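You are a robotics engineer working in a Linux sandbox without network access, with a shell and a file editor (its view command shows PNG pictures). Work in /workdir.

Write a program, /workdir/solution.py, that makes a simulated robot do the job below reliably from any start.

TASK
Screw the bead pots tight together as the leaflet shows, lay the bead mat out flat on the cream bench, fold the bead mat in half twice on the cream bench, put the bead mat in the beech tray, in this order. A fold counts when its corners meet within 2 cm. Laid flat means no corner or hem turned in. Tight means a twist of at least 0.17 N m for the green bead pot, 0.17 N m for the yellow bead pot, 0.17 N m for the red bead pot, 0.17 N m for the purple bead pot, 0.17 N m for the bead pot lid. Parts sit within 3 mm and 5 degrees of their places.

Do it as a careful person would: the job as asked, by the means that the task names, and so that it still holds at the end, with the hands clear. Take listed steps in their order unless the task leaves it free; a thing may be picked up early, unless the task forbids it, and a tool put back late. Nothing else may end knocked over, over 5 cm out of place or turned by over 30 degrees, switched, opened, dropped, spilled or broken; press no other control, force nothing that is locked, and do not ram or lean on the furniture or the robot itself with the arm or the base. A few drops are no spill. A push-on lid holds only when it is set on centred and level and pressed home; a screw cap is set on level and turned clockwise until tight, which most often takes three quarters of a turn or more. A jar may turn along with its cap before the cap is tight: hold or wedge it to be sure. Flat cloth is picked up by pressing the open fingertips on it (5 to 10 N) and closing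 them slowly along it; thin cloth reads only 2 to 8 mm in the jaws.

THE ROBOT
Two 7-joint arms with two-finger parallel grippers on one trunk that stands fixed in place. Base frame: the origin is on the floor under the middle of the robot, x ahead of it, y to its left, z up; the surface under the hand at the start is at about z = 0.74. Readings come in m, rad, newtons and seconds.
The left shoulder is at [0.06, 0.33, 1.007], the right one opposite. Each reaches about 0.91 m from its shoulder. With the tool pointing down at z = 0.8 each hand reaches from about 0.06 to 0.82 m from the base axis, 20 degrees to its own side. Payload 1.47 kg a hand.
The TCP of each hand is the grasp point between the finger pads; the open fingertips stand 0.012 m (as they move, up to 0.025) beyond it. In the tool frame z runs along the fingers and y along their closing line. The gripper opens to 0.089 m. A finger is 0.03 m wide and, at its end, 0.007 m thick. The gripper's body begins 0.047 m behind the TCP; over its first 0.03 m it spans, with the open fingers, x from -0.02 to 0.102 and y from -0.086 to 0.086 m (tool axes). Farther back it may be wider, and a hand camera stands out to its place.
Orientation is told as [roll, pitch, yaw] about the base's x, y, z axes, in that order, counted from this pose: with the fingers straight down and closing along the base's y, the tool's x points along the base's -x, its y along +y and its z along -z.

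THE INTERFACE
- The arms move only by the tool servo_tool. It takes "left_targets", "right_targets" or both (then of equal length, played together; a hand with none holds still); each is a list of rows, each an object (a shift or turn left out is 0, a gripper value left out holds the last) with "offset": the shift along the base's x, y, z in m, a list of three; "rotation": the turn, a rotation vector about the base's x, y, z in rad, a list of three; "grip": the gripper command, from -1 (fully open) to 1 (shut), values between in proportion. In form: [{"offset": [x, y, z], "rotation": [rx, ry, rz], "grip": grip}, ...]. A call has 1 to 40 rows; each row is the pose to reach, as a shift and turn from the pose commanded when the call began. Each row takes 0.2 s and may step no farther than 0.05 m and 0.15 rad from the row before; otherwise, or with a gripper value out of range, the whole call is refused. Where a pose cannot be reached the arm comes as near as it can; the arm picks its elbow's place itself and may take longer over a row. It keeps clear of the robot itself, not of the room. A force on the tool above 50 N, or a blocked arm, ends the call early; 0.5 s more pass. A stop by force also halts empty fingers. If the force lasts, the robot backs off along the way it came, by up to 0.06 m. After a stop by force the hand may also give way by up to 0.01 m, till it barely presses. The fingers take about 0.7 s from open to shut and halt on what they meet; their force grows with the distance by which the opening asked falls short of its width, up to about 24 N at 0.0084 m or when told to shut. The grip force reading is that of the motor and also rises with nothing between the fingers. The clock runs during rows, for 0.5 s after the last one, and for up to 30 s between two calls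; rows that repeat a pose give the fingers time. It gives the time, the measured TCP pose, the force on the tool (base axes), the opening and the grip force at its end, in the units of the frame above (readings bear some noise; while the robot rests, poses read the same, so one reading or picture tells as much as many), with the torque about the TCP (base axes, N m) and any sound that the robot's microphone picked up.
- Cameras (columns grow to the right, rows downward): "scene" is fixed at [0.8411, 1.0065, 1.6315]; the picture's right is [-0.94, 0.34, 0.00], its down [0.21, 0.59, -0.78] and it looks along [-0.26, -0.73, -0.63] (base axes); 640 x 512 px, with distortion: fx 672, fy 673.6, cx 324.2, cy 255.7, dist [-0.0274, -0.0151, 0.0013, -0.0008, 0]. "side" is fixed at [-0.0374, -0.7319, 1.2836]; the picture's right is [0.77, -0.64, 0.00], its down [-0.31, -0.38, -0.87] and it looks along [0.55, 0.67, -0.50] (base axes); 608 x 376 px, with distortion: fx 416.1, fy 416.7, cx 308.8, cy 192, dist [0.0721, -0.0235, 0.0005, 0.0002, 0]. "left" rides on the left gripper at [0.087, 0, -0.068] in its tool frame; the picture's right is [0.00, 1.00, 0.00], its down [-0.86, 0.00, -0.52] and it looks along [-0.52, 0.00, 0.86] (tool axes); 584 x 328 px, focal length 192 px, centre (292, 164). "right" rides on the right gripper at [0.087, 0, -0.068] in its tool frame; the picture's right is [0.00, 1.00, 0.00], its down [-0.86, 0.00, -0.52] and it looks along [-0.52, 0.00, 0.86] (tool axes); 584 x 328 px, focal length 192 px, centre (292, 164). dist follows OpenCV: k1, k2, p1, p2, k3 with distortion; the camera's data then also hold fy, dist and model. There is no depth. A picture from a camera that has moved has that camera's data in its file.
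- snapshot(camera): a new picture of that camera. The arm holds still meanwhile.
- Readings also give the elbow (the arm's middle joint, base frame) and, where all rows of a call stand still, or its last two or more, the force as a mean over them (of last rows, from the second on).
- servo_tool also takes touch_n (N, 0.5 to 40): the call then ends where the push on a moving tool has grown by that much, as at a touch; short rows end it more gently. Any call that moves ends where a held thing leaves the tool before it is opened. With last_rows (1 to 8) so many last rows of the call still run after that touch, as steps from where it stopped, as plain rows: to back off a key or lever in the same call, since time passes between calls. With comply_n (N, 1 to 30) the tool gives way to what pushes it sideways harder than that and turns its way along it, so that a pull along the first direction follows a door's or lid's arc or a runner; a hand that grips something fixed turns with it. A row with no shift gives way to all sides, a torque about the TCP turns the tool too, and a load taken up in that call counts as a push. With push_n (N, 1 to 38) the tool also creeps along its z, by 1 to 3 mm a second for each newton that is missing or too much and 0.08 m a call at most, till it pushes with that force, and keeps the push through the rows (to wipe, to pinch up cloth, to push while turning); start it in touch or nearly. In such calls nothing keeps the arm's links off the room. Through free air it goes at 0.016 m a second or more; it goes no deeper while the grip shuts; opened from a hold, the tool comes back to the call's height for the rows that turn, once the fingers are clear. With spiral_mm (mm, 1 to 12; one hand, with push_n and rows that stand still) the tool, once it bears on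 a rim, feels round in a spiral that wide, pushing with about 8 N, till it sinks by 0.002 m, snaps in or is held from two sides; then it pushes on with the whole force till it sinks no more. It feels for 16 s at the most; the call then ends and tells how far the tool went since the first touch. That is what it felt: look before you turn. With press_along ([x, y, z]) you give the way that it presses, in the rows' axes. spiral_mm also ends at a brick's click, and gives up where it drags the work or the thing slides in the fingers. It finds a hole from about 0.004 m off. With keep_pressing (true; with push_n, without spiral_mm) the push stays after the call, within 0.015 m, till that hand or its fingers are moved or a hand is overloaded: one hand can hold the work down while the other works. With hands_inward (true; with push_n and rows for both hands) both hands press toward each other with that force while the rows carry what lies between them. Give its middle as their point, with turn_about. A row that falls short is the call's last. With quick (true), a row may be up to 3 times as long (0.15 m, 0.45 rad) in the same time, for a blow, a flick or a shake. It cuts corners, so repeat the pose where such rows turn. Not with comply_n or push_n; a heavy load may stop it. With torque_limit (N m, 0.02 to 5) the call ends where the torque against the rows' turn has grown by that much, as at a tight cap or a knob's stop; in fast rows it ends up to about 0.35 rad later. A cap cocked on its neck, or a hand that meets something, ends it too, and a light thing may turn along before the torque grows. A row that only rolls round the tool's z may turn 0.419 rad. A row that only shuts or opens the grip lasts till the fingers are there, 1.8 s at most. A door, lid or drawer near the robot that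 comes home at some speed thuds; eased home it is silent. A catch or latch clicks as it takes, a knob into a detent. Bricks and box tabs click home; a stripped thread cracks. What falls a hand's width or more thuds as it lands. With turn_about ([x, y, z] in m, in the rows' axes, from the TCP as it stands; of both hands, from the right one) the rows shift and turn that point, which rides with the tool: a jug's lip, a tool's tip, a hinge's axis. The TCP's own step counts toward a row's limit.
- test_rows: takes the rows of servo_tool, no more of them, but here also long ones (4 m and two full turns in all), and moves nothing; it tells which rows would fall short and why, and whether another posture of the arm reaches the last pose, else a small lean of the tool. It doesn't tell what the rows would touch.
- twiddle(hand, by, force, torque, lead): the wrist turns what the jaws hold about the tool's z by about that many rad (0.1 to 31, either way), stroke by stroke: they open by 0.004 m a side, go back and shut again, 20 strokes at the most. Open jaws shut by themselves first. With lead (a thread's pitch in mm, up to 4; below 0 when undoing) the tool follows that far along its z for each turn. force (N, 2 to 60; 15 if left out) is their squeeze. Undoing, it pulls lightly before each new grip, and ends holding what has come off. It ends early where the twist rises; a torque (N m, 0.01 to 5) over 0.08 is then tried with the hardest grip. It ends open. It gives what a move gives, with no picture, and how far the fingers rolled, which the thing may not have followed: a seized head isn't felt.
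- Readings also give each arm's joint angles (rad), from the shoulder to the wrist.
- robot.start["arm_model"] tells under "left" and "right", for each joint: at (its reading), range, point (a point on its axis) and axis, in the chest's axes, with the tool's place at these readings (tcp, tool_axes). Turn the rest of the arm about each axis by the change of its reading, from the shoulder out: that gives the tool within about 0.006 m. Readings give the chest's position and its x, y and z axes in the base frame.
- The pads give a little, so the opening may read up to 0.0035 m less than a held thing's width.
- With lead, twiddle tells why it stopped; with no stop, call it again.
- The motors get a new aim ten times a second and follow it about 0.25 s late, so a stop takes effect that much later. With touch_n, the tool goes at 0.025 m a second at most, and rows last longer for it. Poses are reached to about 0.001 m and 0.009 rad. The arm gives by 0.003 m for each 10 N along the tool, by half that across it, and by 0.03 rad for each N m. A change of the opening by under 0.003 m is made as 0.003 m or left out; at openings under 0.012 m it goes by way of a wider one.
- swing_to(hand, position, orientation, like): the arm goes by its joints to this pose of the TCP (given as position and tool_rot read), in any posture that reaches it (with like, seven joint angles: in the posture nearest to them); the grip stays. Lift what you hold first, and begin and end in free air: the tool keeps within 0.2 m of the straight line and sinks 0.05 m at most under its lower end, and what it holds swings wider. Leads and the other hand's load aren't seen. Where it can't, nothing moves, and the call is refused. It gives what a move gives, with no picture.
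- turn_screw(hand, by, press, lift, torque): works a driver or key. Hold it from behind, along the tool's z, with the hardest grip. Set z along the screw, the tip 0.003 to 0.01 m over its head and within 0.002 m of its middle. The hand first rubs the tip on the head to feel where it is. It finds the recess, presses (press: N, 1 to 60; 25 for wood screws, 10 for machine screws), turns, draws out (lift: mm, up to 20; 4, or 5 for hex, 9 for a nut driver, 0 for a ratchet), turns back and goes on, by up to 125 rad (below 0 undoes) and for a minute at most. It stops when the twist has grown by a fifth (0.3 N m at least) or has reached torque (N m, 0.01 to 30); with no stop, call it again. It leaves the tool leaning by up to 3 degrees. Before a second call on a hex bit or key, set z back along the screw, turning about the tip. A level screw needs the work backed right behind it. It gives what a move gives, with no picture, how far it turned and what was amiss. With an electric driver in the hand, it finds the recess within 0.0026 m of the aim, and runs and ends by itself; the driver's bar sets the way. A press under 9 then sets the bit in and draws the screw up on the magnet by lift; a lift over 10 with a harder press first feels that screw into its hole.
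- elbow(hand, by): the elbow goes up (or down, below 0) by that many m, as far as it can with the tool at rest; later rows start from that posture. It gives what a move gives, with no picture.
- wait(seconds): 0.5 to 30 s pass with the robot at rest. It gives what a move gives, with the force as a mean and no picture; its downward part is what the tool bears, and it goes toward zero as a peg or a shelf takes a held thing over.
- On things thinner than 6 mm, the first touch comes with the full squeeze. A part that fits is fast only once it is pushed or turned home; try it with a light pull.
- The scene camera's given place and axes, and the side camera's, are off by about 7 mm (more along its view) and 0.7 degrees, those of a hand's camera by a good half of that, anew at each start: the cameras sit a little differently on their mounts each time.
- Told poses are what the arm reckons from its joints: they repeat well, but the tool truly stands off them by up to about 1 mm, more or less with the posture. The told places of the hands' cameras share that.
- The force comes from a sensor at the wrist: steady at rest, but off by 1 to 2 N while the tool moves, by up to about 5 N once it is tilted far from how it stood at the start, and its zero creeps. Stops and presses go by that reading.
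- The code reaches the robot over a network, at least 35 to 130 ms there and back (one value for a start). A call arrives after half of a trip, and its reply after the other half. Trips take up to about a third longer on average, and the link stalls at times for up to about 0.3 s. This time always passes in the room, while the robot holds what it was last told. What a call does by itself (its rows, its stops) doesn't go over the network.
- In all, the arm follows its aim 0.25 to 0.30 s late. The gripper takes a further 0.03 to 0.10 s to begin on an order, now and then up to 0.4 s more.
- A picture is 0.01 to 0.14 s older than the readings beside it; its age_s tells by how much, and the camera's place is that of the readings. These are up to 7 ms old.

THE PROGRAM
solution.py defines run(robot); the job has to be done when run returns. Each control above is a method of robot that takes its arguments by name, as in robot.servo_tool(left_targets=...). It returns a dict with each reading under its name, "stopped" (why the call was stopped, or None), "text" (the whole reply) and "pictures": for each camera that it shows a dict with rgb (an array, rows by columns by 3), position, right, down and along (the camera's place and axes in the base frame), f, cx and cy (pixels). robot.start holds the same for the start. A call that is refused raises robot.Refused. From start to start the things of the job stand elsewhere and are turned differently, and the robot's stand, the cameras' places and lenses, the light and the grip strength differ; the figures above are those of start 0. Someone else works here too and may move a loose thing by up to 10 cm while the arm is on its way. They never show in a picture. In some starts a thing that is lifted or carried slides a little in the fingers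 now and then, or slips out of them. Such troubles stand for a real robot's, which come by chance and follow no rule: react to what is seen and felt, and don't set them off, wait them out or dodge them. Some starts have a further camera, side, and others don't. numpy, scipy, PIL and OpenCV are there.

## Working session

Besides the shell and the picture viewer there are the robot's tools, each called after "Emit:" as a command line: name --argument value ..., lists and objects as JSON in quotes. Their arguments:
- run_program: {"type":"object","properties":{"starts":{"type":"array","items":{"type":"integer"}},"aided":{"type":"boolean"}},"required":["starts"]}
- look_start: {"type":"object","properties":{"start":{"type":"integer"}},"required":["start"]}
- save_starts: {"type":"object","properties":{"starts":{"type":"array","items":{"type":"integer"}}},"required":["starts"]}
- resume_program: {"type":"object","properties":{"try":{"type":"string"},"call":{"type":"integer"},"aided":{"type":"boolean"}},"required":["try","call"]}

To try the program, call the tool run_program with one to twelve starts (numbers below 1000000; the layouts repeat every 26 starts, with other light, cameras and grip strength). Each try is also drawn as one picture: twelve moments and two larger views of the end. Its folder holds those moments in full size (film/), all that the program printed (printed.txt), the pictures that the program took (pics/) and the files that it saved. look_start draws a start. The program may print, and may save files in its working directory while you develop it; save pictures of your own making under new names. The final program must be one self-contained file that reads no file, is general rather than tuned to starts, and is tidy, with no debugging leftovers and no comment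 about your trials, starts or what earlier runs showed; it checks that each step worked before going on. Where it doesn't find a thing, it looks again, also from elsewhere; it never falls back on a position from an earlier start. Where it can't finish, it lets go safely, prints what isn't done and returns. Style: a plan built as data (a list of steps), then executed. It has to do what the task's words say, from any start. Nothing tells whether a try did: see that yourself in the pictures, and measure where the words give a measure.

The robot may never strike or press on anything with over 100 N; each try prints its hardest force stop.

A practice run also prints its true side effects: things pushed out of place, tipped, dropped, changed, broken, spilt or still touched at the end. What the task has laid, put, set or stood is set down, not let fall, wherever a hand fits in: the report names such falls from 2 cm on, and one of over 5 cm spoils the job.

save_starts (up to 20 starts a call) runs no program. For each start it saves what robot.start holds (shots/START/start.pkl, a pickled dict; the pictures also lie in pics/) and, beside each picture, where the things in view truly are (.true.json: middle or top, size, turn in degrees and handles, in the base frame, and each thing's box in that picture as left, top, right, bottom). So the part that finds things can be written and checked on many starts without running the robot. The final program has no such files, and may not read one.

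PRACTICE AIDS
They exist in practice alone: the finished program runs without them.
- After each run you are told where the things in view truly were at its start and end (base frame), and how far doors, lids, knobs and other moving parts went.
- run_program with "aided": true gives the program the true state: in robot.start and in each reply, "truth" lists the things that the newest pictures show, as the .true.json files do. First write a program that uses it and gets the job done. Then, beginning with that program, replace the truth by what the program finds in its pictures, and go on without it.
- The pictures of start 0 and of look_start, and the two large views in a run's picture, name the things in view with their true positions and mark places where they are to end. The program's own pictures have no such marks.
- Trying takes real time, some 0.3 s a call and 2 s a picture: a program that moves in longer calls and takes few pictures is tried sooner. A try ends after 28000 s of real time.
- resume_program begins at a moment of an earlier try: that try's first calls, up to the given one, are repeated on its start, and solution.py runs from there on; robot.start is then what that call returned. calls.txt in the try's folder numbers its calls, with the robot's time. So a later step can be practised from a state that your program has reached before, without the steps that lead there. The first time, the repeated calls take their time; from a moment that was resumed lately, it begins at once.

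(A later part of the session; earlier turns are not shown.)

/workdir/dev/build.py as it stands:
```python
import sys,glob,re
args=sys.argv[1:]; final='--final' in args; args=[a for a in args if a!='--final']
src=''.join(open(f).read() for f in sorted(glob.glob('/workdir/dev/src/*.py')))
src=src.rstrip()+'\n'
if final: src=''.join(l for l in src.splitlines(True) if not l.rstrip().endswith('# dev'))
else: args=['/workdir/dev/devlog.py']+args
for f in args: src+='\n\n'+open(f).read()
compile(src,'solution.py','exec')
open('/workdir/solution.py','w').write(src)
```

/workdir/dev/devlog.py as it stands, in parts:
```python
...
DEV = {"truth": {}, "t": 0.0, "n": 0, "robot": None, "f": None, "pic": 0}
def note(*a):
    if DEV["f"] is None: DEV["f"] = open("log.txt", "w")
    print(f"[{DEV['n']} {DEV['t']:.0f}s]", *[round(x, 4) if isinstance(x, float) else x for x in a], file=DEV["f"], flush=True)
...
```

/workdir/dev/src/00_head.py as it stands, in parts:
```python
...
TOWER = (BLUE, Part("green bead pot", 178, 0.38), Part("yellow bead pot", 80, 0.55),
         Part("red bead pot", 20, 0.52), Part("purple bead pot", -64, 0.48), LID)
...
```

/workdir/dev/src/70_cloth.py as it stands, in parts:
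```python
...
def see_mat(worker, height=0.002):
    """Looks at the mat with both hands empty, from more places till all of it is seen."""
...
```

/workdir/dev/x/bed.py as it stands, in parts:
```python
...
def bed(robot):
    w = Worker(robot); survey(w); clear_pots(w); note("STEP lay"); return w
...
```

```bash
cd /workdir/dev; cat src/35_shape.py src/40_scene.py; cat x/bed.py x/b1.py x/lib.py devlog.py; cat ml.sh mm.py
```

```text
# ---------------------------------------------------------------- the mat's outline

@dataclass(frozen=True)
class Tip:
    """A corner of the mat's outline, with the two ways in which the outline leaves it."""
    xy: np.ndarray
    arms: np.ndarray

    @property
    def inward(self):
        return unit(self.arms.sum(0))

    @property
    def angle(self):
        return math.acos(np.clip(self.arms[0] @ self.arms[1], -1, 1))

    def arms_toward(self, xy):
        """The arms, that one first which points more nearly at a place."""
        return self.arms[np.argsort(-self.arms @ (xy - self.xy))]


class Shape:
    """The mat's outline on the bench, from the cells that it covers in every view."""

    def __init__(self, views, grid, height=0.002):
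        points = above(grid.points, height)
        share = np.min([np.where(view.sample(view.clear, points) > 0.99, view.sample(mat_share(view), points), np.inf)
                        for view in views], axis=0)
        self.grid, self.unseen = grid, np.isinf(share)
        covered = cv2.GaussianBlur(np.where(self.unseen, 0, share).astype(np.float32), (0, 0), 0.7) > 0.5
        self.mask = ndimage.binary_fill_holes(largest_patch(covered))
        self.share = self.mask.sum() * grid.cell ** 2 / (MAT_LONG * MAT_SHORT)
        contours = cv2.findContours(self.mask.astype(np.uint8), cv2.RETR_EXTERNAL, cv2.CHAIN_APPROX_NONE)[0]
        self.rim = grid.place(contours[0][:, 0, ::-1]) if contours else np.zeros((1, 2))

    @property
    def found(self):
        return self.share > 0.1

    @property
    def whole(self):
        """Whether the views show the mat and all of its rim."""
        return self.found and (ndimage.binary_dilation(self.mask, iterations=2) & self.unseen).sum() < 12

    @property
    def centre(self):
        return self.grid.points[self.mask].mean(0)

    @property
    def box(self):
        """The least rectangle about the outline; its longer side comes first and points to the left."""
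        centre, size, degrees = cv2.minAreaRect(self.rim.astype(np.float32))
        return Box(np.array(centre), np.sort(size)[::-1], math.radians(degrees + 90 * (size[1] > size[0])) % math.pi)

    @property
    def corners(self):
        """The outermost points toward the box's corners: near left, near right, far right and far left."""
        local = self.box.local(self.rim)
        return self.rim[[np.argmax(local @ signs) for signs in ((1, 1), (-1, 1), (-1, -1), (1, -1))]]

    @property
    def sides(self):
        """The lengths between the corners: near, right, far and left."""
        return np.linalg.norm(self.corners - np.roll(self.corners, -1, 0), axis=1)

    @property
    def dents(self):
        """How far the outline strays from the straight lines between its corners."""
        quad = self.corners.astype(np.float32)
        return max(abs(cv2.pointPolygonTest(quad, tuple(point), True)) for point in self.rim)

    def tips(self, span=0.03, widest=2.3):
        """The outline's corners, the sharpest first."""
        count = round(span / self.grid.cell / 1.1)
        ahead, behind = (np.roll(self.rim, shift, 0) - self.rim for shift in (-count, count))
        angles = (np.arctan2(*behind.T[::-1]) - np.arctan2(*ahead.T[::-1])) % math.tau
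        if cv2.contourArea(self.rim.astype(np.float32), oriented=True) < 0:
            angles = math.tau - angles
        angles = ndimage.gaussian_filter1d(angles, 1.0, mode="wrap")
        sharpest = (angles == ndimage.minimum_filter1d(angles, 2 * count - 1, mode="wrap")) & (angles < widest)
        return [Tip(self.rim[i], np.array([unit(ahead[i]), unit(behind[i])]))
                for i in sorted(np.flatnonzero(sharpest), key=lambda i: angles[i])]


def largest_patch(mask):
    labels, count = ndimage.label(mask)
    return labels == 1 + np.argmax(np.bincount(labels.ravel(), minlength=2)[1:]) if count else mask


# ---------------------------------------------------------------- room to move

# Balls that cover a hand, in tool axes: x, y, z, radius, and the share of the opening that adds to y.
HAND_BALLS = np.array(
    [(x, sign * y, z, radius, sign * 0.5) for sign in (1, -1) for x, y, z, radius in (
        (0.009, 0.005, 0.016, 0.006), (-0.009, 0.005, 0.016, 0.006), (0.008, 0.007, 0.002, 0.009),
        (-0.008, 0.007, 0.002, 0.009), (0.0, 0.014, -0.022, 0.018), (0.0, 0.026, -0.048, 0.020))]
    + [(x, y, -0.072, 0.026, 0.0) for x in (0.04, 0.078) for y in (-0.02, 0.02)]
    + [(0.0, y, -0.075, 0.028, 0.0) for y in (-0.04, 0.0, 0.04)]
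    + [(-0.032, y, -0.098, 0.024, 0.0) for y in (-0.015, 0.015)]
    + [(0.0, 0.0, z, 0.047, 0.0) for z in (-0.135, -0.17, -0.21, -0.25)])
MARGIN = 0.014
MAT_HEIGHT = 0.065


def hand_balls(poses, width, hang=0.0):
    """Balls (x, y, z, radius) that cover a hand at each pose, with a round load that hangs so far under it."""
    at = np.array([pose.at for pose in poses])[:, None]
    axes = Rotation.from_euler("xyz", [pose.angles for pose in poses]).as_matrix() @ TOOL_DOWN
    centres = at + (HAND_BALLS[:, :3] + np.outer(HAND_BALLS[:, 4], (0, width, 0))) @ axes.transpose(0, 2, 1)
    radii = HAND_BALLS[:, 3]
    if hang:
        rims = np.array([(*(POT_RADIUS * toward(angle)), -depth) for angle in np.arange(10) * math.tau / 10
                         for depth in np.arange(hang, 0.0, -0.03)])
        centres, radii = np.concatenate([centres, at + rims], 1), np.concatenate([radii, np.full(len(rims), 0.001)])
    return np.concatenate([centres, np.broadcast_to(radii[:, None], (*centres.shape[:2], 1))], -1)


def apart(balls, others):
    """The gap between each ball of one set and each of another."""
    return np.linalg.norm(balls[..., None, :3] - others[:, :3], axis=-1) - balls[..., 3:] - others[:, 3]


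def prism_gap(aside, over):
    """The distance from an upright solid, given that from its side and that from its top."""
    return np.hypot(np.maximum(aside, 0), np.maximum(over, 0)) + np.minimum(np.maximum(aside, over), 0)


class Scene:
    """What is known of the things on the bench. The tower is listed under its lowest part."""

    def __init__(self, bench, leaflet, tray):
        self.bench, self.leaflet, self.tray = bench, leaflet, tray
        self.grid = Grid(bench.low, bench.high, 0.005)
        self.from_mat = np.ones(self.grid.points.shape[:2])
        self.mat_at = bench.centre - (0.1, 0.0)
        self.places = {}
        self.stack = [BLUE]

    def note_mat(self, covered):
        if covered.any():
            self.from_mat = ndimage.distance_transform_edt(~covered) * self.grid.cell
            self.mat_at = self.grid.points[covered].mean(0)

    def stack_of(self, part):
        return self.stack if part is BLUE else [part]

    def top_of(self, part):
        """The topmost part of what stands in this part's place, and the height of its foot."""
        return levels(self.stack_of(part))[0]

    def height(self, part):
        top, foot = self.top_of(part)
        return foot + top.height

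    def gap(self, balls, ignore=None):
        """Each ball's distance from the nearest hard thing."""
        xy, height = balls[..., :2], balls[..., 2] - BENCH_Z
        depth, across = np.moveaxis(self.leaflet.local(xy), -1, 0)
        face = 0.86 * (0.6 * height - depth - LEAFLET_DEPTH / 2)
        gaps = [prism_gap(prism_gap(np.abs(across) - LEAFLET_WIDTH / 2, face), height - LEAFLET_HEIGHT),
                prism_gap(self.tray.outside(xy), height - TRAY_HEIGHT)]
        gaps += [prism_gap(np.linalg.norm(xy - place, axis=-1) - POT_RADIUS, height - self.height(part))
                 for part, place in self.places.items() if part is not ignore]
        return np.min(gaps, axis=0) - balls[..., 3]

    def mat_gap(self, balls):
        aside = self.grid.value(self.from_mat, np.clip(balls[..., :2], self.grid.low, self.grid.points[-1, -1]))
        return prism_gap(aside, balls[..., 2] - BENCH_Z - MAT_HEIGHT) - balls[..., 3]

    def room(self, xy, ignore=None):
        """How far a place is from other things and from the bench's edge."""
        low = np.concatenate([above(xy, 0.0), np.zeros((*xy.shape[:-1], 1))], -1)
        return np.min([self.gap(low, ignore), self.mat_gap(low), -self.bench.outside(xy)], axis=0)


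def ways(start, goal):
    """Lists of poses that lead from one pose to another: straight, or level by way of one point."""
    yield [goal]
    rings = [end.at[:2] + radius * toward(angle) for end, radius in ((goal, 0.11), (goal, 0.17), (start, 0.13))
             for angle in np.arange(10) * math.tau / 10]
    for level in (0.0, 0.035, 0.065, 0.11, 0.17, 0.23):
        level += min(start.height, goal.height)
        first, second = max(level, start.height), max(level, goal.height)
        for via in (start.at[:2], goal.at[:2], *rings):
            for turned in (goal, start):
                yield [start.over(start.at, first), turned.over(via, first), turned.over(via, second),
                       goal.over(goal.at, second), goal]


def way_cost(start, way, loaded):
    """Its length; with a load, the stretches count more the higher they run."""
    return sum((dist(a.at, b.at) + 0.03 * dist(a.angles, b.angles)) * (1 + loaded * 12 * (a.height + b.height))
               for a, b in zip([start, *way], way))


def route(scene, side, start, goal, width, hang, other):
    """The cheapest way that keeps clear of the things and of the balls of the other hand, or None."""
    def gaps(poses):
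        balls = hand_balls(poses, width, hang)
        return np.stack([scene.gap(balls).min(1), scene.mat_gap(balls).min(1), apart(balls, other).min((1, 2)) - 0.02])

    ends = gaps([start, goal])
    for way in sorted(ways(start, goal), key=lambda way: way_cost(start, way, bool(hang))):
        if not all(pose.at[0] > 0.2 and reaches(side, pose) for pose in way[1:-1]):
            continue
        poses = [pose for a, b in zip([start, *way], way) for pose in a.blend(b, a.steps_to(b, 0.015, 0.2))]
        away = np.array([[dist(pose.at, end.at) for pose in poses] for end in (start, goal)])
        needed = np.minimum(MARGIN, (ends[:, :, None] + 0.15 * np.maximum(away - 0.04, 0)).min(1) - 0.002)
        if (gaps(poses) >= needed).all():
            return way
    return None


def clear_pots(w):
    """test bed only: sets the pots along the bench's ends, by the truth"""
    a, s = w.arms, w.scene
    w.landmarks.clear(); w.sightings.clear()
    for part in TOWER: s.places[part] = np.array(DEV["truth"][part.name]["centre"][:2])
    for part in sorted(TOWER, key=lambda p: s.places[p][0]):
        for attempt in range(2):
            DEV["robot"].snapshot(camera="scene") if attempt else None
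            xy = s.places[part] = np.array(DEV["truth"][part.name]["centre"][:2])
            found = grasps(w, part, SIDES, (0.0, 0.35, 0.6, -0.35, 0.8, 1.0))
            if not found: break
            _, side, pose = found[0]
            if dist(xy, a.at(other_side(side))[:2]) < .35: w.rest(other_side(side))
            w.travel(side, pose.raised(.05), settle=0); a.go(side, pose, step=.02)
            if abs(a.grip(side, 0.0) - .05) > .005:
                a.grip(side, .075); a.go(side, pose.raised(.06)); continue
            w.moved(part)
            pts = s.grid.points
            score = OUTWARD[side] * pts[..., 1] + .35 * pts[..., 0] - 5 * (s.room(pts) < .033) - 5 * ~upright_reach(side, pts)
            to = s.grid.best(score)[0]
            pose = replace(pose, width=None)
            goal = Pose(above(to, hang_of(s, part)), min(yaws_like(side, to, math.pi / 2, math.pi), key=lambda y: abs(y - pose.yaw)))
            a.go(side, pose.raised(.09), goal.raised(.09), goal.raised(.003), step=.045); a.grip(side, .056); a.go(side, goal.raised(.08))
            w.moved(part, to); break
def bed(robot):
    w = Worker(robot); survey(w); clear_pots(w); note("STEP lay"); return w
def resumed(robot):
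    w = bare_worker(robot)
    for part in TOWER:
        if part.name in DEV["truth"] and len(w.scene.stack) == 1: w.scene.places[part] = np.array(DEV["truth"][part.name]["centre"][:2])
    return w
def MAIN(robot):
    global FOLD2, ROUNDS
    w = bed(robot); ROUNDS = 11
    k = int(abs(DEV["truth"][LID.name]["yaw"])) % 4
    FOLD2 = [(.04, 8), (.04, 16), (.06, 16), (.035, 12)][k]; note("FOLD2", FOLD2)
    for step in PLAN[[s.action for s in PLAN].index(lay_flat):]:
        note("STEP", step.words); step.action(w, *step.arguments)
def side_shot(robot, name, at, size=(150, 200)):
    try: p = robot.snapshot(camera="side")["pictures"]
    except robot.Refused: p = robot.snapshot(camera="scene")["pictures"]
    p = list(p.values())[0]
    d = np.array(at) - p["position"]; u = p["cx"] + p["f"] * (d @ p["right"]) / (d @ p["along"]); v = p["cy"] + p["f"] * (d @ p["down"]) / (d @ p["along"])
    im = cv2.getRectSubPix(np.ascontiguousarray(p["rgb"]), size, (float(u), float(v)))
    cv2.imwrite(f"m{DEV['n']:03d}.png", cv2.resize(im, None, fx=2, fy=2, interpolation=cv2.INTER_CUBIC)[..., ::-1]); note(name, mat_state())
def quick(a, sides, offs, rots=None):
    rots = rots or [(0, 0, 0)] * len(offs)
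    return a.call("servo_tool", quick=True, **{s + "_targets": [{"offset": list(map(float, o)), "rotation": list(map(float, r))} for o, r in zip(offs, rots)] for s in sides})
def closeup(w, side):
    v = w.arms.robot.snapshot(camera=side)["pictures"][side]["rgb"]
    cv2.imwrite(f"m{DEV['n']:03d}.png", cv2.resize(np.ascontiguousarray(v[60:300, 152:432]), None, fx=1.5, fy=1.5, interpolation=cv2.INTER_CUBIC)[..., ::-1]); note("closeup", mat_state())
import time, traceback, pickle
np.set_printoptions(precision=4, suppress=True, linewidth=200)
DEV = {"truth": {}, "t": 0.0, "n": 0, "robot": None, "f": None, "pic": 0}
def note(*a):
    if DEV["f"] is None: DEV["f"] = open("log.txt", "w")
    print(f"[{DEV['n']} {DEV['t']:.0f}s]", *[round(x, 4) if isinstance(x, float) else x for x in a], file=DEV["f"], flush=True)
def off(part, xy):
    t = DEV["truth"].get(part.name)
    return None if t is None or xy is None else ("err", ((np.array(xy) - t["centre"][:2]) * 1000).round(1).tolist())
def state():
    if "truth" not in DEV["robot"].start: return ""
    DEV["robot"].snapshot(camera="left"); DEV["robot"].snapshot(camera="right")
    T = [DEV["truth"].get(p.name) for p in TOWER]; b = T[0]
    on = [t for t in T if t and dist(t["centre"][:2], b["centre"][:2]) < .03]
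    return (f"B{[round(v * 1000) for v in np.subtract(b['centre'], (0, 0, .74))]}/{b['tilt']:.0f} ".replace(", ", ",") +
            " ".join(f"{(u['centre'][2] - l['centre'][2]) * 1000:.0f}:{(l['yaw'] - u['yaw']) % 360:.0f}" for l, u in zip(on, on[1:])) +
            f" top{((np.array(on[-1]['centre']) - b['centre'])[:2] * 1000).round().astype(int).tolist()}/{on[-1]['tilt']:.0f}")
class Proxy:
    def __init__(self, robot): self.r = robot; self.start = robot.start; self.Refused = robot.Refused; self.keep(robot.start)
    def keep(self, r):
        for t in r.get("truth", []):
            if "centre" in t: DEV["truth"][t["name"]] = t
        DEV["t"] = r.get("time_s", DEV["t"])
    def __getattr__(self, name):
        def f(**k):
            r = getattr(self.r, name)(**k); DEV["n"] += 1; self.keep(r)
            if r.get("stopped") and "force on the tool changed" not in r["stopped"] and "torque" not in r["stopped"] or "out of reach" in r["text"]:
                note("  !", name, r.get("stopped"), [l for l in r["text"].splitlines() if "out of reach" in l])
            for l in r["text"].splitlines():
                if "sound" in l.lower() or "heard" in l.lower(): note("  ~", l)
            return r
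        return f
_run = run
def run(robot):
    DEV["robot"] = Proxy(robot)
    try: MAIN(DEV["robot"])
    except Exception:
        note(traceback.format_exc()[-400:]); print(traceback.format_exc().splitlines()[-1])
    note("END", state(), "cpu", time.process_time())
MAIN = _run
def mat_truth():
    t = DEV["truth"].get("bead mat")
    return None if t is None else np.array(t["own_corners"]) - (0, 0, .74)
def mat_state(fresh=False):
    if "truth" not in DEV["robot"].start: return ""
    if fresh: DEV["robot"].snapshot(camera="scene")
    t = DEV["truth"].get("bead mat"); c = mat_truth()
    d = lambda i, j: round(dist(c[i], c[j]) * 1000)
    return f"open {t['lies_open']} top {round((t['top_z'] - .74) * 1000)} d01,23,03,12,02,13 {[d(0,1), d(2,3), d(0,3), d(1,2), d(0,2), d(1,3)]} " + str((c * 1000).round().astype(int).tolist()).replace(" ", "")
def show(worker, views, shape, tag=None):
    c = shape.centre if shape.found else np.array([.45, 0]); g = Grid.around(c, (.18, .24), .0012)
    im = np.dstack([fused(views[:1], g, lambda v: v.rgb[..., k])[0] for k in range(3)]); seen = views[0].sample(views[0].clear, above(g.points, 0.)) > .9
    im[~seen] = np.dstack([fused(views, g, lambda v: v.rgb[..., k])[0] for k in range(3)])[~seen]
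    im = np.ascontiguousarray((255 * (im / 255).clip(0, 1) ** .75).astype(np.uint8)); px = lambda p: tuple(((np.array(p)[:2] - g.low) / g.cell)[::-1].round().astype(int).tolist())
    for p in shape.rim[::4]: cv2.circle(im, px(p), 0, (255, 255, 255), -1)
    for t in shape.tips(): cv2.circle(im, px(t.xy), 5, (0, 0, 0), 1)
    if mat_truth() is not None:
        for q, col in zip(mat_truth(), [(255, 0, 0), (0, 255, 0), (255, 255, 0), (255, 0, 255)]): cv2.circle(im, px(q), 2, col, -1)
    cv2.imwrite(f"m{DEV['n']:03d}.png", im[::-1, ::-1, ::-1])
    g = Grid.around(c, (.2, .3), .002); P = above(g.points, .002)
    np.savez_compressed(f"o{DEV['n']:03d}.npz", low=g.low, truth=mat_truth() if mat_truth() is not None else np.zeros((4, 3)), origins=[v.origin for v in views],
        maps=[np.where(v.sample(v.clear, P) > .99, np.clip(v.sample(mat_share(v), P), 0, 2) * 100, 255).astype(np.uint8) for v in views])
    note("mat", "area", round(shape.share, 3), shape.whole, mat_state())
def bare_worker(robot):
    """a worker for resumed experiments: the scene from the truth"""
    class R: pass
    start = dict(robot.start); start["pictures"] = {s: robot.snapshot(camera=s)["pictures"][s] for s in SIDES}; robot.start = start
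    w = Worker(robot); r = robot.snapshot(camera="scene"); T = {t["name"] + "/top" * ("top" in t): t for t in r["truth"]}
    T.update(DEV["truth"]); T.setdefault("beech tray", {"centre": [.418, -.386], "yaw": -90})
    b = Box(np.array(T["cream bench/top"]["top"][:2]), BENCH_SIZE); t = T["beech tray"]
    w.scene = Scene(b, Box(np.array([b.low[0] + .388 + LEAFLET_DEPTH / 2, b.centre[1]]), np.array([LEAFLET_DEPTH, LEAFLET_WIDTH])),
                    Box(np.array(t["centre"][:2]), TRAY_SIZE, math.radians(t["yaw"] + 90)))
    if BLUE.name in T and LID.name in T and dist(T[BLUE.name]["centre"][:2], T[LID.name]["centre"][:2]) < .02:
        w.scene.stack = list(TOWER); w.scene.places[BLUE] = np.array(T[BLUE.name]["centre"][:2])
    w.scene.mat_at = np.array(T['bead mat']['centre'][:2])
    return w
def show_notch(view, notch, peaks, clearness):
    g = Grid.around(notch + (.02, 0), (.09, .12), .0006); im = np.dstack([view.sample(view.rgb[..., k], above(g.points, .003)) for k in range(3)])
    np.savez_compressed(f"n{DEV['n']:03d}.npz", low=g.low, light=view.sample(view.light, above(g.points, .003)).astype(np.float16), notch=notch, peaks=[peaks[s].xy for s in SIDES])
    cv2.imwrite(f"m{DEV['n']:03d}.png", (255 * (im / 255).clip(0, 1) ** .6).astype(np.uint8)[::-1, ::-1, ::-1]); note("notch", {s: round(v, 3) for s, v in clearness.items()})
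#!/bin/bash
# ml.sh run [drop] [width]: the log from the mat on
for d in /workdir/runs/$1; do echo "== $(basename $d)"; if grep -q 'STEP lay' $d/log.txt; then sed -n '/STEP lay/,$p' $d/log.txt; else tail -12 $d/log.txt; fi | grep -Ev "travel|elbow|${2:-stretch}" | sed -E "s/ +/ /g; s/ bead (pot|mat)//g; s/np.float64//g; s/d01,23,03,12,02,13 //; s/, /,/g; s/'//g; s/^\[([0-9]+) [0-9]+s\]/\1/" | cut -c1-${3:-150}; done
# sheet of the mat pictures of runs: mm.py [cols] [scale] run[:from[:to]] ...
import sys
from u import *
a=sys.argv[1:]; cols=int(a.pop(0)); sc=float(a.pop(0)); ims=[]; labs=[]
for r in a:
    r,*rg=r.split(':'); lo=int(rg[0]) if rg else 0; hi=int(rg[1]) if len(rg)>1 else 9999
    for d in sorted(glob.glob(f'/workdir/runs/{r}*' if 'start' not in r else f'/workdir/runs/{r}')):
        fs=sorted(glob.glob(d+'/m[0-9]*.png'),key=lambda f:int(os.path.basename(f)[1:-4]))
        if lo<0: fs=fs[lo:]
        for f in fs:
            n=int(os.path.basename(f)[1:-4])
            if lo<=n<=hi: ims.append(cv2.resize(cv2.imread(f)[...,::-1],None,fx=sc,fy=sc,interpolation=cv2.INTER_AREA)); labs.append(os.path.basename(d).replace('start','')+f':{n}')
save('s',sheet(ims,cols,labs))
```

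```bash
cd /workdir/dev; cat > x/b0.py <<'E'
def MAIN(robot):
    w = bed(robot)
    note({p.name[:5]: np.round(DEV["truth"][p.name]["centre"], 2).tolist() for p in TOWER})
    see_mat(w)
E
python3 build.py x/lib.py x/bed.py x/b0.py
```

```text
(no output)
```

Emit:
run_program --starts '[3,7]' --aided true

```text
start 3: the program ran to its end; ended at 103 s after 56 calls; force stops 1, the hardest at 50 N; side effects: none; picture: runs/040_start3/film.png
truly, at the start (base frame, m): blue bead pot middle [0.586, -0.075, 0.756], turned -98.0 degrees; green bead pot middle [0.694, -0.182, 0.756], turned -168.0 degrees; yellow bead pot middle [0.716, -0.08, 0.756], turned 20.0 degrees; red bead pot middle [0.596, -0.255, 0.756], turned -42.0 degrees; purple bead pot middle [0.69, -0.378, 0.756], turned -164.0 degrees; bead pot lid middle [0.71, 0.155, 0.747], turned -143.0 degrees; bead mat middle [0.479, 0.052, 0.755], its own corners [[0.543, 0.172, 0.741], [0.522, 0.071, 0.741], [0.475, 0.009, 0.767], [0.555, 0.026, 0.741]], 28% lying open; cream bench top [0.687, -0.19, 0.74], turned -90.0 degrees; beech tray top [0.642, -0.579, 0.745], turned -73.0 degrees
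truly, at the end (base frame, m): blue bead pot middle [0.725, 0.385, 0.756], turned -116.0 degrees; green bead pot middle [0.44, -0.765, 0.756], turned -171.0 degrees; yellow bead pot middle [0.516, -0.704, 0.756], turned -15.0 degrees; red bead pot middle [0.564, -0.766, 0.756], turned -80.0 degrees; purple bead pot middle [0.508, -0.772, 0.756], turned -163.0 degrees; bead pot lid middle [0.659, 0.387, 0.747], turned -137.0 degrees; bead mat middle [0.479, 0.052, 0.755], its own corners [[0.543, 0.172, 0.741], [0.522, 0.071, 0.741], [0.475, 0.009, 0.767], [0.555, 0.026, 0.741]], 28% lying open; cream bench top [0.687, -0.19, 0.74], turned -90.0 degrees; beech tray top [0.646, -0.581, 0.745], turned -72.0 degrees; bead pot leaflet middle [0.881, -0.19, 0.873], turned -90.0 degrees

start 7: the program ran to its end; ended at 105 s after 57 calls; force stops 1, the hardest at 50 N; side effects: none; picture: runs/040_start7/film.png
truly, at the start (base frame, m): blue bead pot middle [0.53, -0.156, 0.756], turned -96.0 degrees; green bead pot middle [0.562, -0.325, 0.756], turned -161.0 degrees; yellow bead pot middle [0.413, -0.141, 0.756], turned -90.0 degrees; red bead pot middle [0.503, 0.036, 0.756], turned 82.0 degrees; purple bead pot middle [0.409, -0.246, 0.756], turned -166.0 degrees; bead pot lid middle [0.516, 0.122, 0.747], turned 47.0 degrees; bead mat middle [0.337, 0.106, 0.757], its own corners [[0.37, 0.243, 0.743], [0.377, 0.114, 0.741], [0.332, 0.056, 0.763], [0.417, 0.148, 0.741]], 30% lying open; cream bench top [0.537, -0.19, 0.74], turned -90.0 degrees; beech tray top [0.437, -0.53, 0.745], turned -95.0 degrees; bead pot leaflet middle [0.728, -0.174, 0.873], turned -89.0 degrees
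truly, at the end (base frame, m): blue bead pot middle [0.526, -0.249, 0.756], turned -103.0 degrees; green bead pot middle [0.44, -0.76, 0.756], turned -123.0 degrees; yellow bead pot middle [0.508, -0.762, 0.756], turned -99.0 degrees; red bead pot middle [0.723, 0.391, 0.756], turned 117.0 degrees; purple bead pot middle [0.565, -0.764, 0.756], turned -153.0 degrees; bead pot lid middle [0.669, 0.391, 0.747], turned 49.0 degrees; bead mat middle [0.337, 0.106, 0.757], its own corners [[0.37, 0.243, 0.743], [0.377, 0.114, 0.741], [0.332, 0.056, 0.763], [0.417, 0.148, 0.741]], 30% lying open; cream bench top [0.537, -0.19, 0.74], turned -90.0 degrees; beech tray top [0.437, -0.53, 0.745], turned -95.0 degrees; bead pot leaflet middle [0.728, -0.174, 0.873], turned -89.0 degrees
```

```bash
cd /workdir/dev; python3 build.py x/lib.py x/bed.py x/b1.py
```

```text
(no output)
```

Emit:
run_program --starts '[1,2,3,4,5,6,8,10,11,13]' --aided true

```text
start 1: the program ran to its end; ended at 632 s after 346 calls; force stops 1, the hardest at 50 N; side effects: none; picture: runs/041_start1/film.png
truly, at the start (base frame, m): blue bead pot middle [0.68, 0.045, 0.756], turned 33.0 degrees; green bead pot middle [0.55, -0.114, 0.756], turned 75.0 degrees; yellow bead pot middle [0.698, -0.042, 0.756], turned 26.0 degrees; red bead pot middle [0.708, -0.189, 0.756], turned -26.0 degrees; purple bead pot middle [0.742, -0.351, 0.756], turned -1.0 degrees; bead pot lid middle [0.685, 0.227, 0.747], turned 114.0 degrees; bead mat middle [0.5, 0.12, 0.758], its own corners [[0.559, 0.247, 0.741], [0.541, 0.131, 0.741], [0.497, 0.084, 0.777], [0.529, 0.149, 0.784]], 28% lying open; cream bench top [0.687, -0.14, 0.74], turned -90.0 degrees; beech tray top [0.556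, -0.384, 0.745], turned -85.0 degrees; beech tray middle [0.556, -0.384, 0.752], turned -85.0 degrees
truly, at the end (base frame, m): blue bead pot middle [0.719, 0.435, 0.756], turned 62.0 degrees; green bead pot middle [0.599, -0.715, 0.756], turned 90.0 degrees; yellow bead pot middle [0.542, -0.716, 0.756], turned 27.0 degrees; red bead pot middle [0.63, -0.666, 0.756], turned -27.0 degrees; purple bead pot middle [0.474, -0.715, 0.756], turned 45.0 degrees; bead pot lid middle [0.65, 0.438, 0.747], turned 114.0 degrees; bead mat middle [0.654, -0.026, 0.743], its own corners [[0.55, 0.139, 0.742], [0.575, -0.214, 0.746], [0.623, -0.178, 0.744], [0.672, 0.151, 0.742]], 64% lying open; cream bench top [0.687, -0.14, 0.74], turned -90.0 degrees; beech tray top [0.556, -0.384, 0.745], turned -85.0 degrees; bead pot leaflet middle [0.881, -0.14, 0.873], turned -90.0 degrees; beech tray middle [0.556, -0.384, 0.752], turned -85.0 degrees
<run_path>.Trouble: the bead mat would not lie flat

start 2: the program ran to its end; ended at 286 s after 131 calls; force stops 3, the hardest at 50 N; side effects: bm mat is still touched; picture: runs/041_start2/film.png
truly, at the start (base frame, m): blue bead pot middle [0.668, 0.109, 0.756], turned 114.0 degrees; green bead pot middle [0.621, -0.128, 0.756], turned 78.0 degrees; yellow bead pot middle [0.643, 0.021, 0.756], turned -63.0 degrees; red bead pot middle [0.664, 0.211, 0.756], turned -163.0 degrees; purple bead pot middle [0.708, -0.067, 0.756], turned -142.0 degrees; bead pot lid middle [0.889, 0.181, 0.747], turned 157.0 degrees; bead mat middle [0.476, 0.213, 0.756], its own corners [[0.436, 0.335, 0.76], [0.511, 0.237, 0.75], [0.395, 0.079, 0.746], [0.574, 0.27, 0.741]], 35% lying open; cream bench top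 [0.687, -0.09, 0.74], turned -90.0 degrees; beech tray top [0.605, -0.342, 0.745], turned -82.0 degrees
truly, at the end (base frame, m): blue bead pot middle [0.579, 0.48, 0.756], turned 105.0 degrees; green bead pot middle [0.634, -0.666, 0.756], turned 99.0 degrees; yellow bead pot middle [0.704, 0.485, 0.756], turned -30.0 degrees; red bead pot middle [0.646, 0.487, 0.756], turned -175.0 degrees; purple bead pot middle [0.568, -0.666, 0.756], turned 153.0 degrees; bead pot lid middle [0.722, 0.452, 0.762], turned 89.0 degrees; bead mat middle [0.642, 0.576, 0.744], its own corners [[0.692, 0.63, 0.702], [0.652, 0.425, 0.743], [0.646, 0.435, 0.775], [0.656, 0.615, 0.743]], 28% lying open; cream bench top [0.687, -0.09, 0.74], turned -90.0 degrees; beech tray top [0.605, -0.342, 0.745], turned -82.0 degrees; bead pot leaflet middle [0.868, -0.098, 0.873], turned -90.0 degrees; beech tray middle [0.605, -0.342, 0.752], turned -82.0 degrees
Refused: row 10 steps farther than a row can; nothing moved

start 3: the program ran to its end; ended at 645 s after 351 calls; force stops 0; side effects: none; picture: runs/041_start3/film.png
truly, at the start (base frame, m): blue bead pot middle [0.586, -0.075, 0.756], turned -98.0 degrees; green bead pot middle [0.694, -0.182, 0.756], turned -168.0 degrees; yellow bead pot middle [0.716, -0.08, 0.756], turned 20.0 degrees; red bead pot middle [0.596, -0.255, 0.756], turned -42.0 degrees; purple bead pot middle [0.69, -0.378, 0.756], turned -164.0 degrees; bead pot lid middle [0.71, 0.155, 0.747], turned -143.0 degrees; bead mat middle [0.479, 0.052, 0.755], its own corners [[0.543, 0.172, 0.741], [0.522, 0.071, 0.741], [0.475, 0.009, 0.767], [0.555, 0.026, 0.741]], 28% lying open; cream bench top [0.687, -0.19, 0.74], turned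 -90.0 degrees; beech tray top [0.642, -0.579, 0.745], turned -73.0 degrees
truly, at the end (base frame, m): blue bead pot middle [0.728, 0.385, 0.756], turned -115.0 degrees; green bead pot middle [0.441, -0.764, 0.756], turned -171.0 degrees; yellow bead pot middle [0.601, 0.389, 0.756], turned 11.0 degrees; red bead pot middle [0.566, -0.765, 0.756], turned -80.0 degrees; purple bead pot middle [0.508, -0.776, 0.756], turned -157.0 degrees; bead pot lid middle [0.667, 0.388, 0.747], turned -139.0 degrees; bead mat middle [0.637, -0.036, 0.743], its own corners [[0.541, 0.142, 0.745], [0.534, -0.213, 0.741], [0.671, -0.202, 0.753], [0.662, 0.114, 0.742]], 70% lying open; cream bench top [0.687, -0.19, 0.74], turned -90.0 degrees; beech tray top [0.642, -0.579, 0.745], turned -73.0 degrees; bead pot leaflet middle [0.881, -0.19, 0.873], turned -90.0 degrees; beech tray middle [0.642, -0.579, 0.752], turned -73.0 degrees
<run_path>.Trouble: the bead mat would not lie flat

start 4: the program ran to its end; ended at 515 s after 270 calls; force stops 4, the hardest at 50 N; side effects: none; picture: runs/041_start4/film.png
truly, at the start (base frame, m): blue bead pot middle [0.572, 0.007, 0.756], turned 175.0 degrees; green bead pot middle [0.719, -0.16, 0.756], turned -52.0 degrees; yellow bead pot middle [0.727, -0.063, 0.756], turned -70.0 degrees; red bead pot middle [0.604, 0.11, 0.756], turned 15.0 degrees; purple bead pot middle [0.552, -0.066, 0.756], turned 10.0 degrees; bead pot lid middle [0.767, 0.317, 0.747], turned 141.0 degrees; bead mat middle [0.5, 0.252, 0.756], its own corners [[0.497, 0.38, 0.765], [0.536, 0.26, 0.755], [0.409, 0.133, 0.781], [0.587, 0.322, 0.741]], 34% lying open; cream bench top [0.687, -0.04, 0.74], turned -90.0 degrees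; beech tray top [0.586, -0.394, 0.745], turned -72.0 degrees; beech tray middle [0.586, -0.394, 0.752], turned -72.0 degrees
truly, at the end (base frame, m): blue bead pot middle [0.658, -0.618, 0.756], turned 136.0 degrees; green bead pot middle [0.598, -0.621, 0.756], turned -12.0 degrees; yellow bead pot middle [0.538, -0.623, 0.756], turned -121.0 degrees; red bead pot middle [0.634, 0.529, 0.756], turned -3.0 degrees; purple bead pot middle [0.695, 0.53, 0.756], turned -7.0 degrees; bead pot lid middle [0.568, 0.523, 0.747], turned 147.0 degrees; bead mat middle [0.613, -0.05, 0.743], its own corners [[0.696, 0.152, 0.753], [0.662, -0.191, 0.744], [0.543, -0.254, 0.741], [0.456, 0.091, 0.746]], 84% lying open; cream bench top [0.687, -0.04, 0.74], turned -90.0 degrees; beech tray top [0.586, -0.394, 0.745], turned -72.0 degrees; beech tray middle [0.586, -0.394, 0.752], turned -72.0 degrees; bead pot leaflet middle [0.881, -0.04, 0.873], turned -90.0 degrees
<run_path>.Trouble: the bead mat would not lie flat

start 5: the program ran to its end; ended at 452 s after 241 calls; force stops 2, the hardest at 50 N; side effects: none; picture: runs/041_start5/film.png
truly, at the start (base frame, m): blue bead pot middle [0.638, 0.153, 0.756], turned -109.0 degrees; green bead pot middle [0.578, -0.086, 0.756], turned -146.0 degrees; yellow bead pot middle [0.689, 0.062, 0.756], turned -84.0 degrees; red bead pot middle [0.68, -0.05, 0.756], turned 56.0 degrees; purple bead pot middle [0.627, -0.207, 0.756], turned 16.0 degrees; bead pot lid middle [0.676, 0.235, 0.747], turned -96.0 degrees; bead mat middle [0.501, 0.263, 0.758], its own corners [[0.486, 0.387, 0.765], [0.543, 0.294, 0.741], [0.506, 0.221, 0.778], [0.516, 0.294, 0.783]], 24% lying open; cream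 bench top [0.687, -0.04, 0.74], turned -90.0 degrees; beech tray top [0.54, -0.404, 0.745], turned -82.0 degrees; beech tray middle [0.54, -0.404, 0.752], turned -82.0 degrees
truly, at the end (base frame, m): blue bead pot middle [0.693, 0.542, 0.756], turned -115.0 degrees; green bead pot middle [0.665, -0.612, 0.756], turned -135.0 degrees; yellow bead pot middle [0.646, 0.229, 0.756], turned -78.0 degrees; red bead pot middle [0.538, -0.613, 0.756], turned 56.0 degrees; purple bead pot middle [0.604, -0.616, 0.756], turned 10.0 degrees; bead pot lid middle [0.626, 0.541, 0.747], turned -96.0 degrees; bead mat middle [0.627, 0.041, 0.742], its own corners [[0.543, 0.236, 0.743], [0.489, -0.115, 0.741], [0.677, -0.15, 0.745], [0.653, 0.193, 0.744]], 78% lying open; cream bench top [0.687, -0.04, 0.74], turned -90.0 degrees; beech tray top [0.54, -0.404, 0.745], turned -82.0 degrees; bead pot leaflet middle [0.863, -0.074, 0.873], turned -95.0 degrees; beech tray middle [0.54, -0.404, 0.752], turned -82.0 degrees
<run_path>.Trouble: the bead mat would not lie flat

start 6: the program ran to its end; ended at 470 s after 244 calls; force stops 1, the hardest at 50 N; side effects: none; picture: runs/041_start6/film.png
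truly, at the start (base frame, m): blue bead pot middle [0.617, 0.024, 0.756], turned -98.0 degrees; green bead pot middle [0.53, -0.075, 0.756], turned -45.0 degrees; yellow bead pot middle [0.623, 0.273, 0.756], turned -58.0 degrees; red bead pot middle [0.6, 0.109, 0.756], turned -76.0 degrees; purple bead pot middle [0.619, -0.123, 0.756], turned -105.0 degrees; bead pot lid middle [0.51, 0.072, 0.747], turned -37.0 degrees; bead mat middle [0.411, 0.301, 0.756], its own corners [[0.393, 0.424, 0.759], [0.455, 0.324, 0.745], [0.415, 0.253, 0.768], [0.493, 0.348, 0.741]], 28% lying open; cream bench top [0.587, -0.04, 0.74], turned -90.0 degrees; beech tray top [0.518, -0.37, 0.745], turned -101.0 degrees; bead pot leaflet middle [0.781, -0.04, 0.873], turned -90.0 degrees; beech tray middle [0.518, -0.37, 0.752], turned -101.0 degrees
truly, at the end (base frame, m): blue bead pot middle [0.569, 0.539, 0.756], turned -135.0 degrees; green bead pot middle [0.661, -0.616, 0.756], turned -79.0 degrees; yellow bead pot middle [0.707, 0.476, 0.756], turned -63.0 degrees; red bead pot middle [0.635, 0.535, 0.756], turned -80.0 degrees; purple bead pot middle [0.597, -0.618, 0.756], turned -155.0 degrees; bead pot lid middle [0.69, 0.536, 0.747], turned -17.0 degrees; bead mat middle [0.525, 0.006, 0.743], its own corners [[0.395, -0.16, 0.741], [0.432, 0.195, 0.741], [0.562, 0.171, 0.744], [0.556, -0.178, 0.747]], 78% lying open; cream bench top [0.587, -0.04, 0.74], turned -90.0 degrees; beech tray top [0.519, -0.38, 0.745], turned -100.0 degrees; beech tray middle [0.519, -0.38, 0.752], turned -100.0 degrees; bead pot leaflet middle [0.781, -0.04, 0.873], turned -90.0 degrees
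<run_path>.Trouble: the bead mat would not lie flat

start 8: the program ran to its end; ended at 491 s after 275 calls; force stops 3, the hardest at 50 N; side effects: none; picture: runs/041_start8/film.png
truly, at the start (base frame, m): blue bead pot middle [0.589, -0.109, 0.756], turned -90.0 degrees; green bead pot middle [0.447, 0.023, 0.756], turned 141.0 degrees; yellow bead pot middle [0.595, 0.112, 0.756], turned 94.0 degrees; red bead pot middle [0.685, 0.299, 0.756], turned -110.0 degrees; purple bead pot middle [0.6, -0.199, 0.756], turned 6.0 degrees; bead pot lid middle [0.547, -0.022, 0.747], turned 167.0 degrees; bead mat middle [0.498, 0.227, 0.758], its own corners [[0.525, 0.357, 0.741], [0.528, 0.238, 0.754], [0.513, 0.171, 0.786], [0.573, 0.285, 0.741]], 29% lying open; cream bench top [0.587, -0.04, 0.74], turned -90.0 degrees; beech tray top [0.439, -0.409, 0.745], turned -82.0 degrees; beech tray middle [0.439, -0.409, 0.752], turned -82.0 degrees; bead pot leaflet middle [0.781, -0.04, 0.873], turned -90.0 degrees
truly, at the end (base frame, m): blue bead pot middle [0.598, -0.615, 0.756], turned -88.0 degrees; green bead pot middle [0.694, 0.536, 0.756], turned 127.0 degrees; yellow bead pot middle [0.634, 0.533, 0.756], turned 63.0 degrees; red bead pot middle [0.57, 0.537, 0.756], turned -100.0 degrees; purple bead pot middle [0.534, -0.616, 0.756], turned 4.0 degrees; bead pot lid middle [0.655, -0.616, 0.747], turned 130.0 degrees; bead mat middle [0.509, 0.018, 0.743], its own corners [[0.566, 0.172, 0.744], [0.543, -0.172, 0.745], [0.352, -0.129, 0.741], [0.44, 0.212, 0.741]], 80% lying open; cream bench top [0.587, -0.04, 0.74], turned -90.0 degrees; beech tray top [0.439, -0.409, 0.745], turned -82.0 degrees; beech tray middle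 [0.439, -0.409, 0.752], turned -82.0 degrees; bead pot leaflet middle [0.781, -0.04, 0.873], turned -90.0 degrees
<run_path>.Trouble: the bead mat would not lie flat

start 10: the program ran to its end; ended at 1001 s after 430 calls; force stops 0; side effects: none; picture: runs/041_start10/film.png
truly, at the start (base frame, m): blue bead pot middle [0.644, -0.106, 0.756], turned -37.0 degrees; green bead pot middle [0.678, -0.223, 0.756], turned 81.0 degrees; yellow bead pot middle [0.686, 0.257, 0.756], turned 150.0 degrees; red bead pot middle [0.647, 0.007, 0.756], turned 18.0 degrees; purple bead pot middle [0.516, -0.186, 0.756], turned 60.0 degrees; bead pot lid middle [0.564, 0.093, 0.747], turned -89.0 degrees; bead mat middle [0.418, 0.153, 0.76], its own corners [[0.392, 0.271, 0.764], [0.462, 0.17, 0.745], [0.427, 0.089, 0.791], [0.422, 0.212, 0.769]], 23% lying open; cream bench top [0.637, -0.09, 0.74], turned -90.0 degrees; beech tray top [0.614, -0.438, 0.745], turned -84.0 degrees
truly, at the end (base frame, m): blue bead pot middle [0.577, -0.672, 0.756], turned -25.0 degrees; green bead pot middle [0.51, -0.668, 0.756], turned -9.0 degrees; yellow bead pot middle [0.58, 0.485, 0.756], turned 147.0 degrees; red bead pot middle [0.703, 0.022, 0.755], turned 170.0 degrees; purple bead pot middle [0.636, -0.666, 0.756], turned 65.0 degrees; bead pot lid middle [0.7, 0.484, 0.747], turned -131.0 degrees; bead mat middle [0.593, -0.008, 0.745], its own corners [[0.616, 0.163, 0.745], [0.621, -0.172, 0.741], [0.52, -0.192, 0.744], [0.477, 0.154, 0.741]], 67% lying open; cream bench top [0.637, -0.09, 0.74], turned -90.0 degrees; beech tray top [0.614, -0.438, 0.745], turned -84.0 degrees; bead pot leaflet middle [0.828, -0.077, 0.873], turned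 -92.0 degrees; beech tray middle [0.614, -0.438, 0.752], turned -84.0 degrees
<run_path>.Trouble: the bead mat would not lie flat

start 11: the program ran to its end; ended at 998 s after 459 calls; force stops 2, the hardest at 50 N; side effects: none; picture: runs/041_start11/film.png
truly, at the start (base frame, m): blue bead pot middle [0.634, -0.041, 0.756], turned 82.0 degrees; green bead pot middle [0.413, -0.046, 0.756], turned -60.0 degrees; yellow bead pot middle [0.555, 0.132, 0.756], turned -67.0 degrees; red bead pot middle [0.584, 0.042, 0.756], turned 88.0 degrees; purple bead pot middle [0.526, -0.113, 0.756], turned 71.0 degrees; bead pot lid middle [0.619, 0.237, 0.747], turned -8.0 degrees; bead mat middle [0.47, 0.307, 0.758], its own corners [[0.419, 0.42, 0.754], [0.502, 0.33, 0.75], [0.48, 0.265, 0.771], [0.494, 0.382, 0.741]], 26% lying open; cream bench top [0.587, -0.04, 0.74], turned -90.0 degrees; beech tray top [0.48, -0.381, 0.745], turned -86.0 degrees; beech tray middle [0.48, -0.381, 0.752], turned -86.0 degrees; bead pot leaflet middle [0.781, -0.04, 0.873], turned -90.0 degrees
truly, at the end (base frame, m): blue bead pot middle [0.588, -0.633, 0.756], turned 9.0 degrees; green bead pot middle [0.7, 0.52, 0.756], turned -27.0 degrees; yellow bead pot middle [0.637, 0.521, 0.756], turned -69.0 degrees; red bead pot middle [0.576, 0.521, 0.756], turned 94.0 degrees; purple bead pot middle [0.656, -0.632, 0.756], turned 28.0 degrees; bead pot lid middle [0.704, 0.46, 0.747], turned -51.0 degrees; bead mat middle [0.529, 0.006, 0.746], its own corners [[0.563, 0.224, 0.749], [0.403, -0.047, 0.762], [0.563, -0.197, 0.763], [0.463, 0.037, 0.745]], 49% lying open; cream bench top [0.587, -0.04, 0.74], turned -90.0 degrees; beech tray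 top [0.48, -0.381, 0.745], turned -86.0 degrees; bead pot leaflet middle [0.781, -0.04, 0.873], turned -90.0 degrees; beech tray middle [0.48, -0.381, 0.752], turned -86.0 degrees
<run_path>.Trouble: the bead mat would not lie flat

start 13: the program ran to its end; ended at 621 s after 310 calls; force stops 0; side effects: none; picture: runs/041_start13/film.png
truly, at the start (base frame, m): blue bead pot middle [0.735, -0.088, 0.756], turned 75.0 degrees; green bead pot middle [0.569, -0.136, 0.756], turned -124.0 degrees; yellow bead pot middle [0.681, 0.145, 0.756], turned -92.0 degrees; red bead pot middle [0.738, -0.28, 0.756], turned 175.0 degrees; purple bead pot middle [0.599, -0.248, 0.756], turned 120.0 degrees; bead pot lid middle [0.646, 0.037, 0.747], turned 33.0 degrees; bead mat middle [0.51, 0.161, 0.758], its own corners [[0.494, 0.287, 0.765], [0.547, 0.178, 0.745], [0.504, 0.123, 0.776], [0.55, 0.215, 0.762]], 25% lying open; cream bench top [0.687, -0.14, 0.74], turned -90.0 degrees; beech tray top [0.617, -0.514, 0.745], turned -94.0 degrees
truly, at the end (base frame, m): blue bead pot middle [0.627, -0.676, 0.756], turned -10.0 degrees; green bead pot middle [0.596, -0.727, 0.756], turned -106.0 degrees; yellow bead pot middle [0.655, 0.426, 0.756], turned -85.0 degrees; red bead pot middle [0.471, -0.724, 0.756], turned 115.0 degrees; purple bead pot middle [0.538, -0.734, 0.756], turned 118.0 degrees; bead pot lid middle [0.716, 0.423, 0.747], turned 92.0 degrees; bead mat middle [0.595, -0.04, 0.742], its own corners [[0.7, 0.154, 0.745], [0.651, -0.158, 0.751], [0.496, -0.236, 0.748], [0.462, 0.098, 0.741]], 91% lying open; cream bench top [0.687, -0.14, 0.74], turned -90.0 degrees; beech tray top [0.617, -0.514, 0.745], turned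 -94.0 degrees; bead pot leaflet middle [0.881, -0.14, 0.873], turned -90.0 degrees; beech tray middle [0.617, -0.514, 0.752], turned -94.0 degrees
<run_path>.Trouble: the bead mat would not lie flat
```

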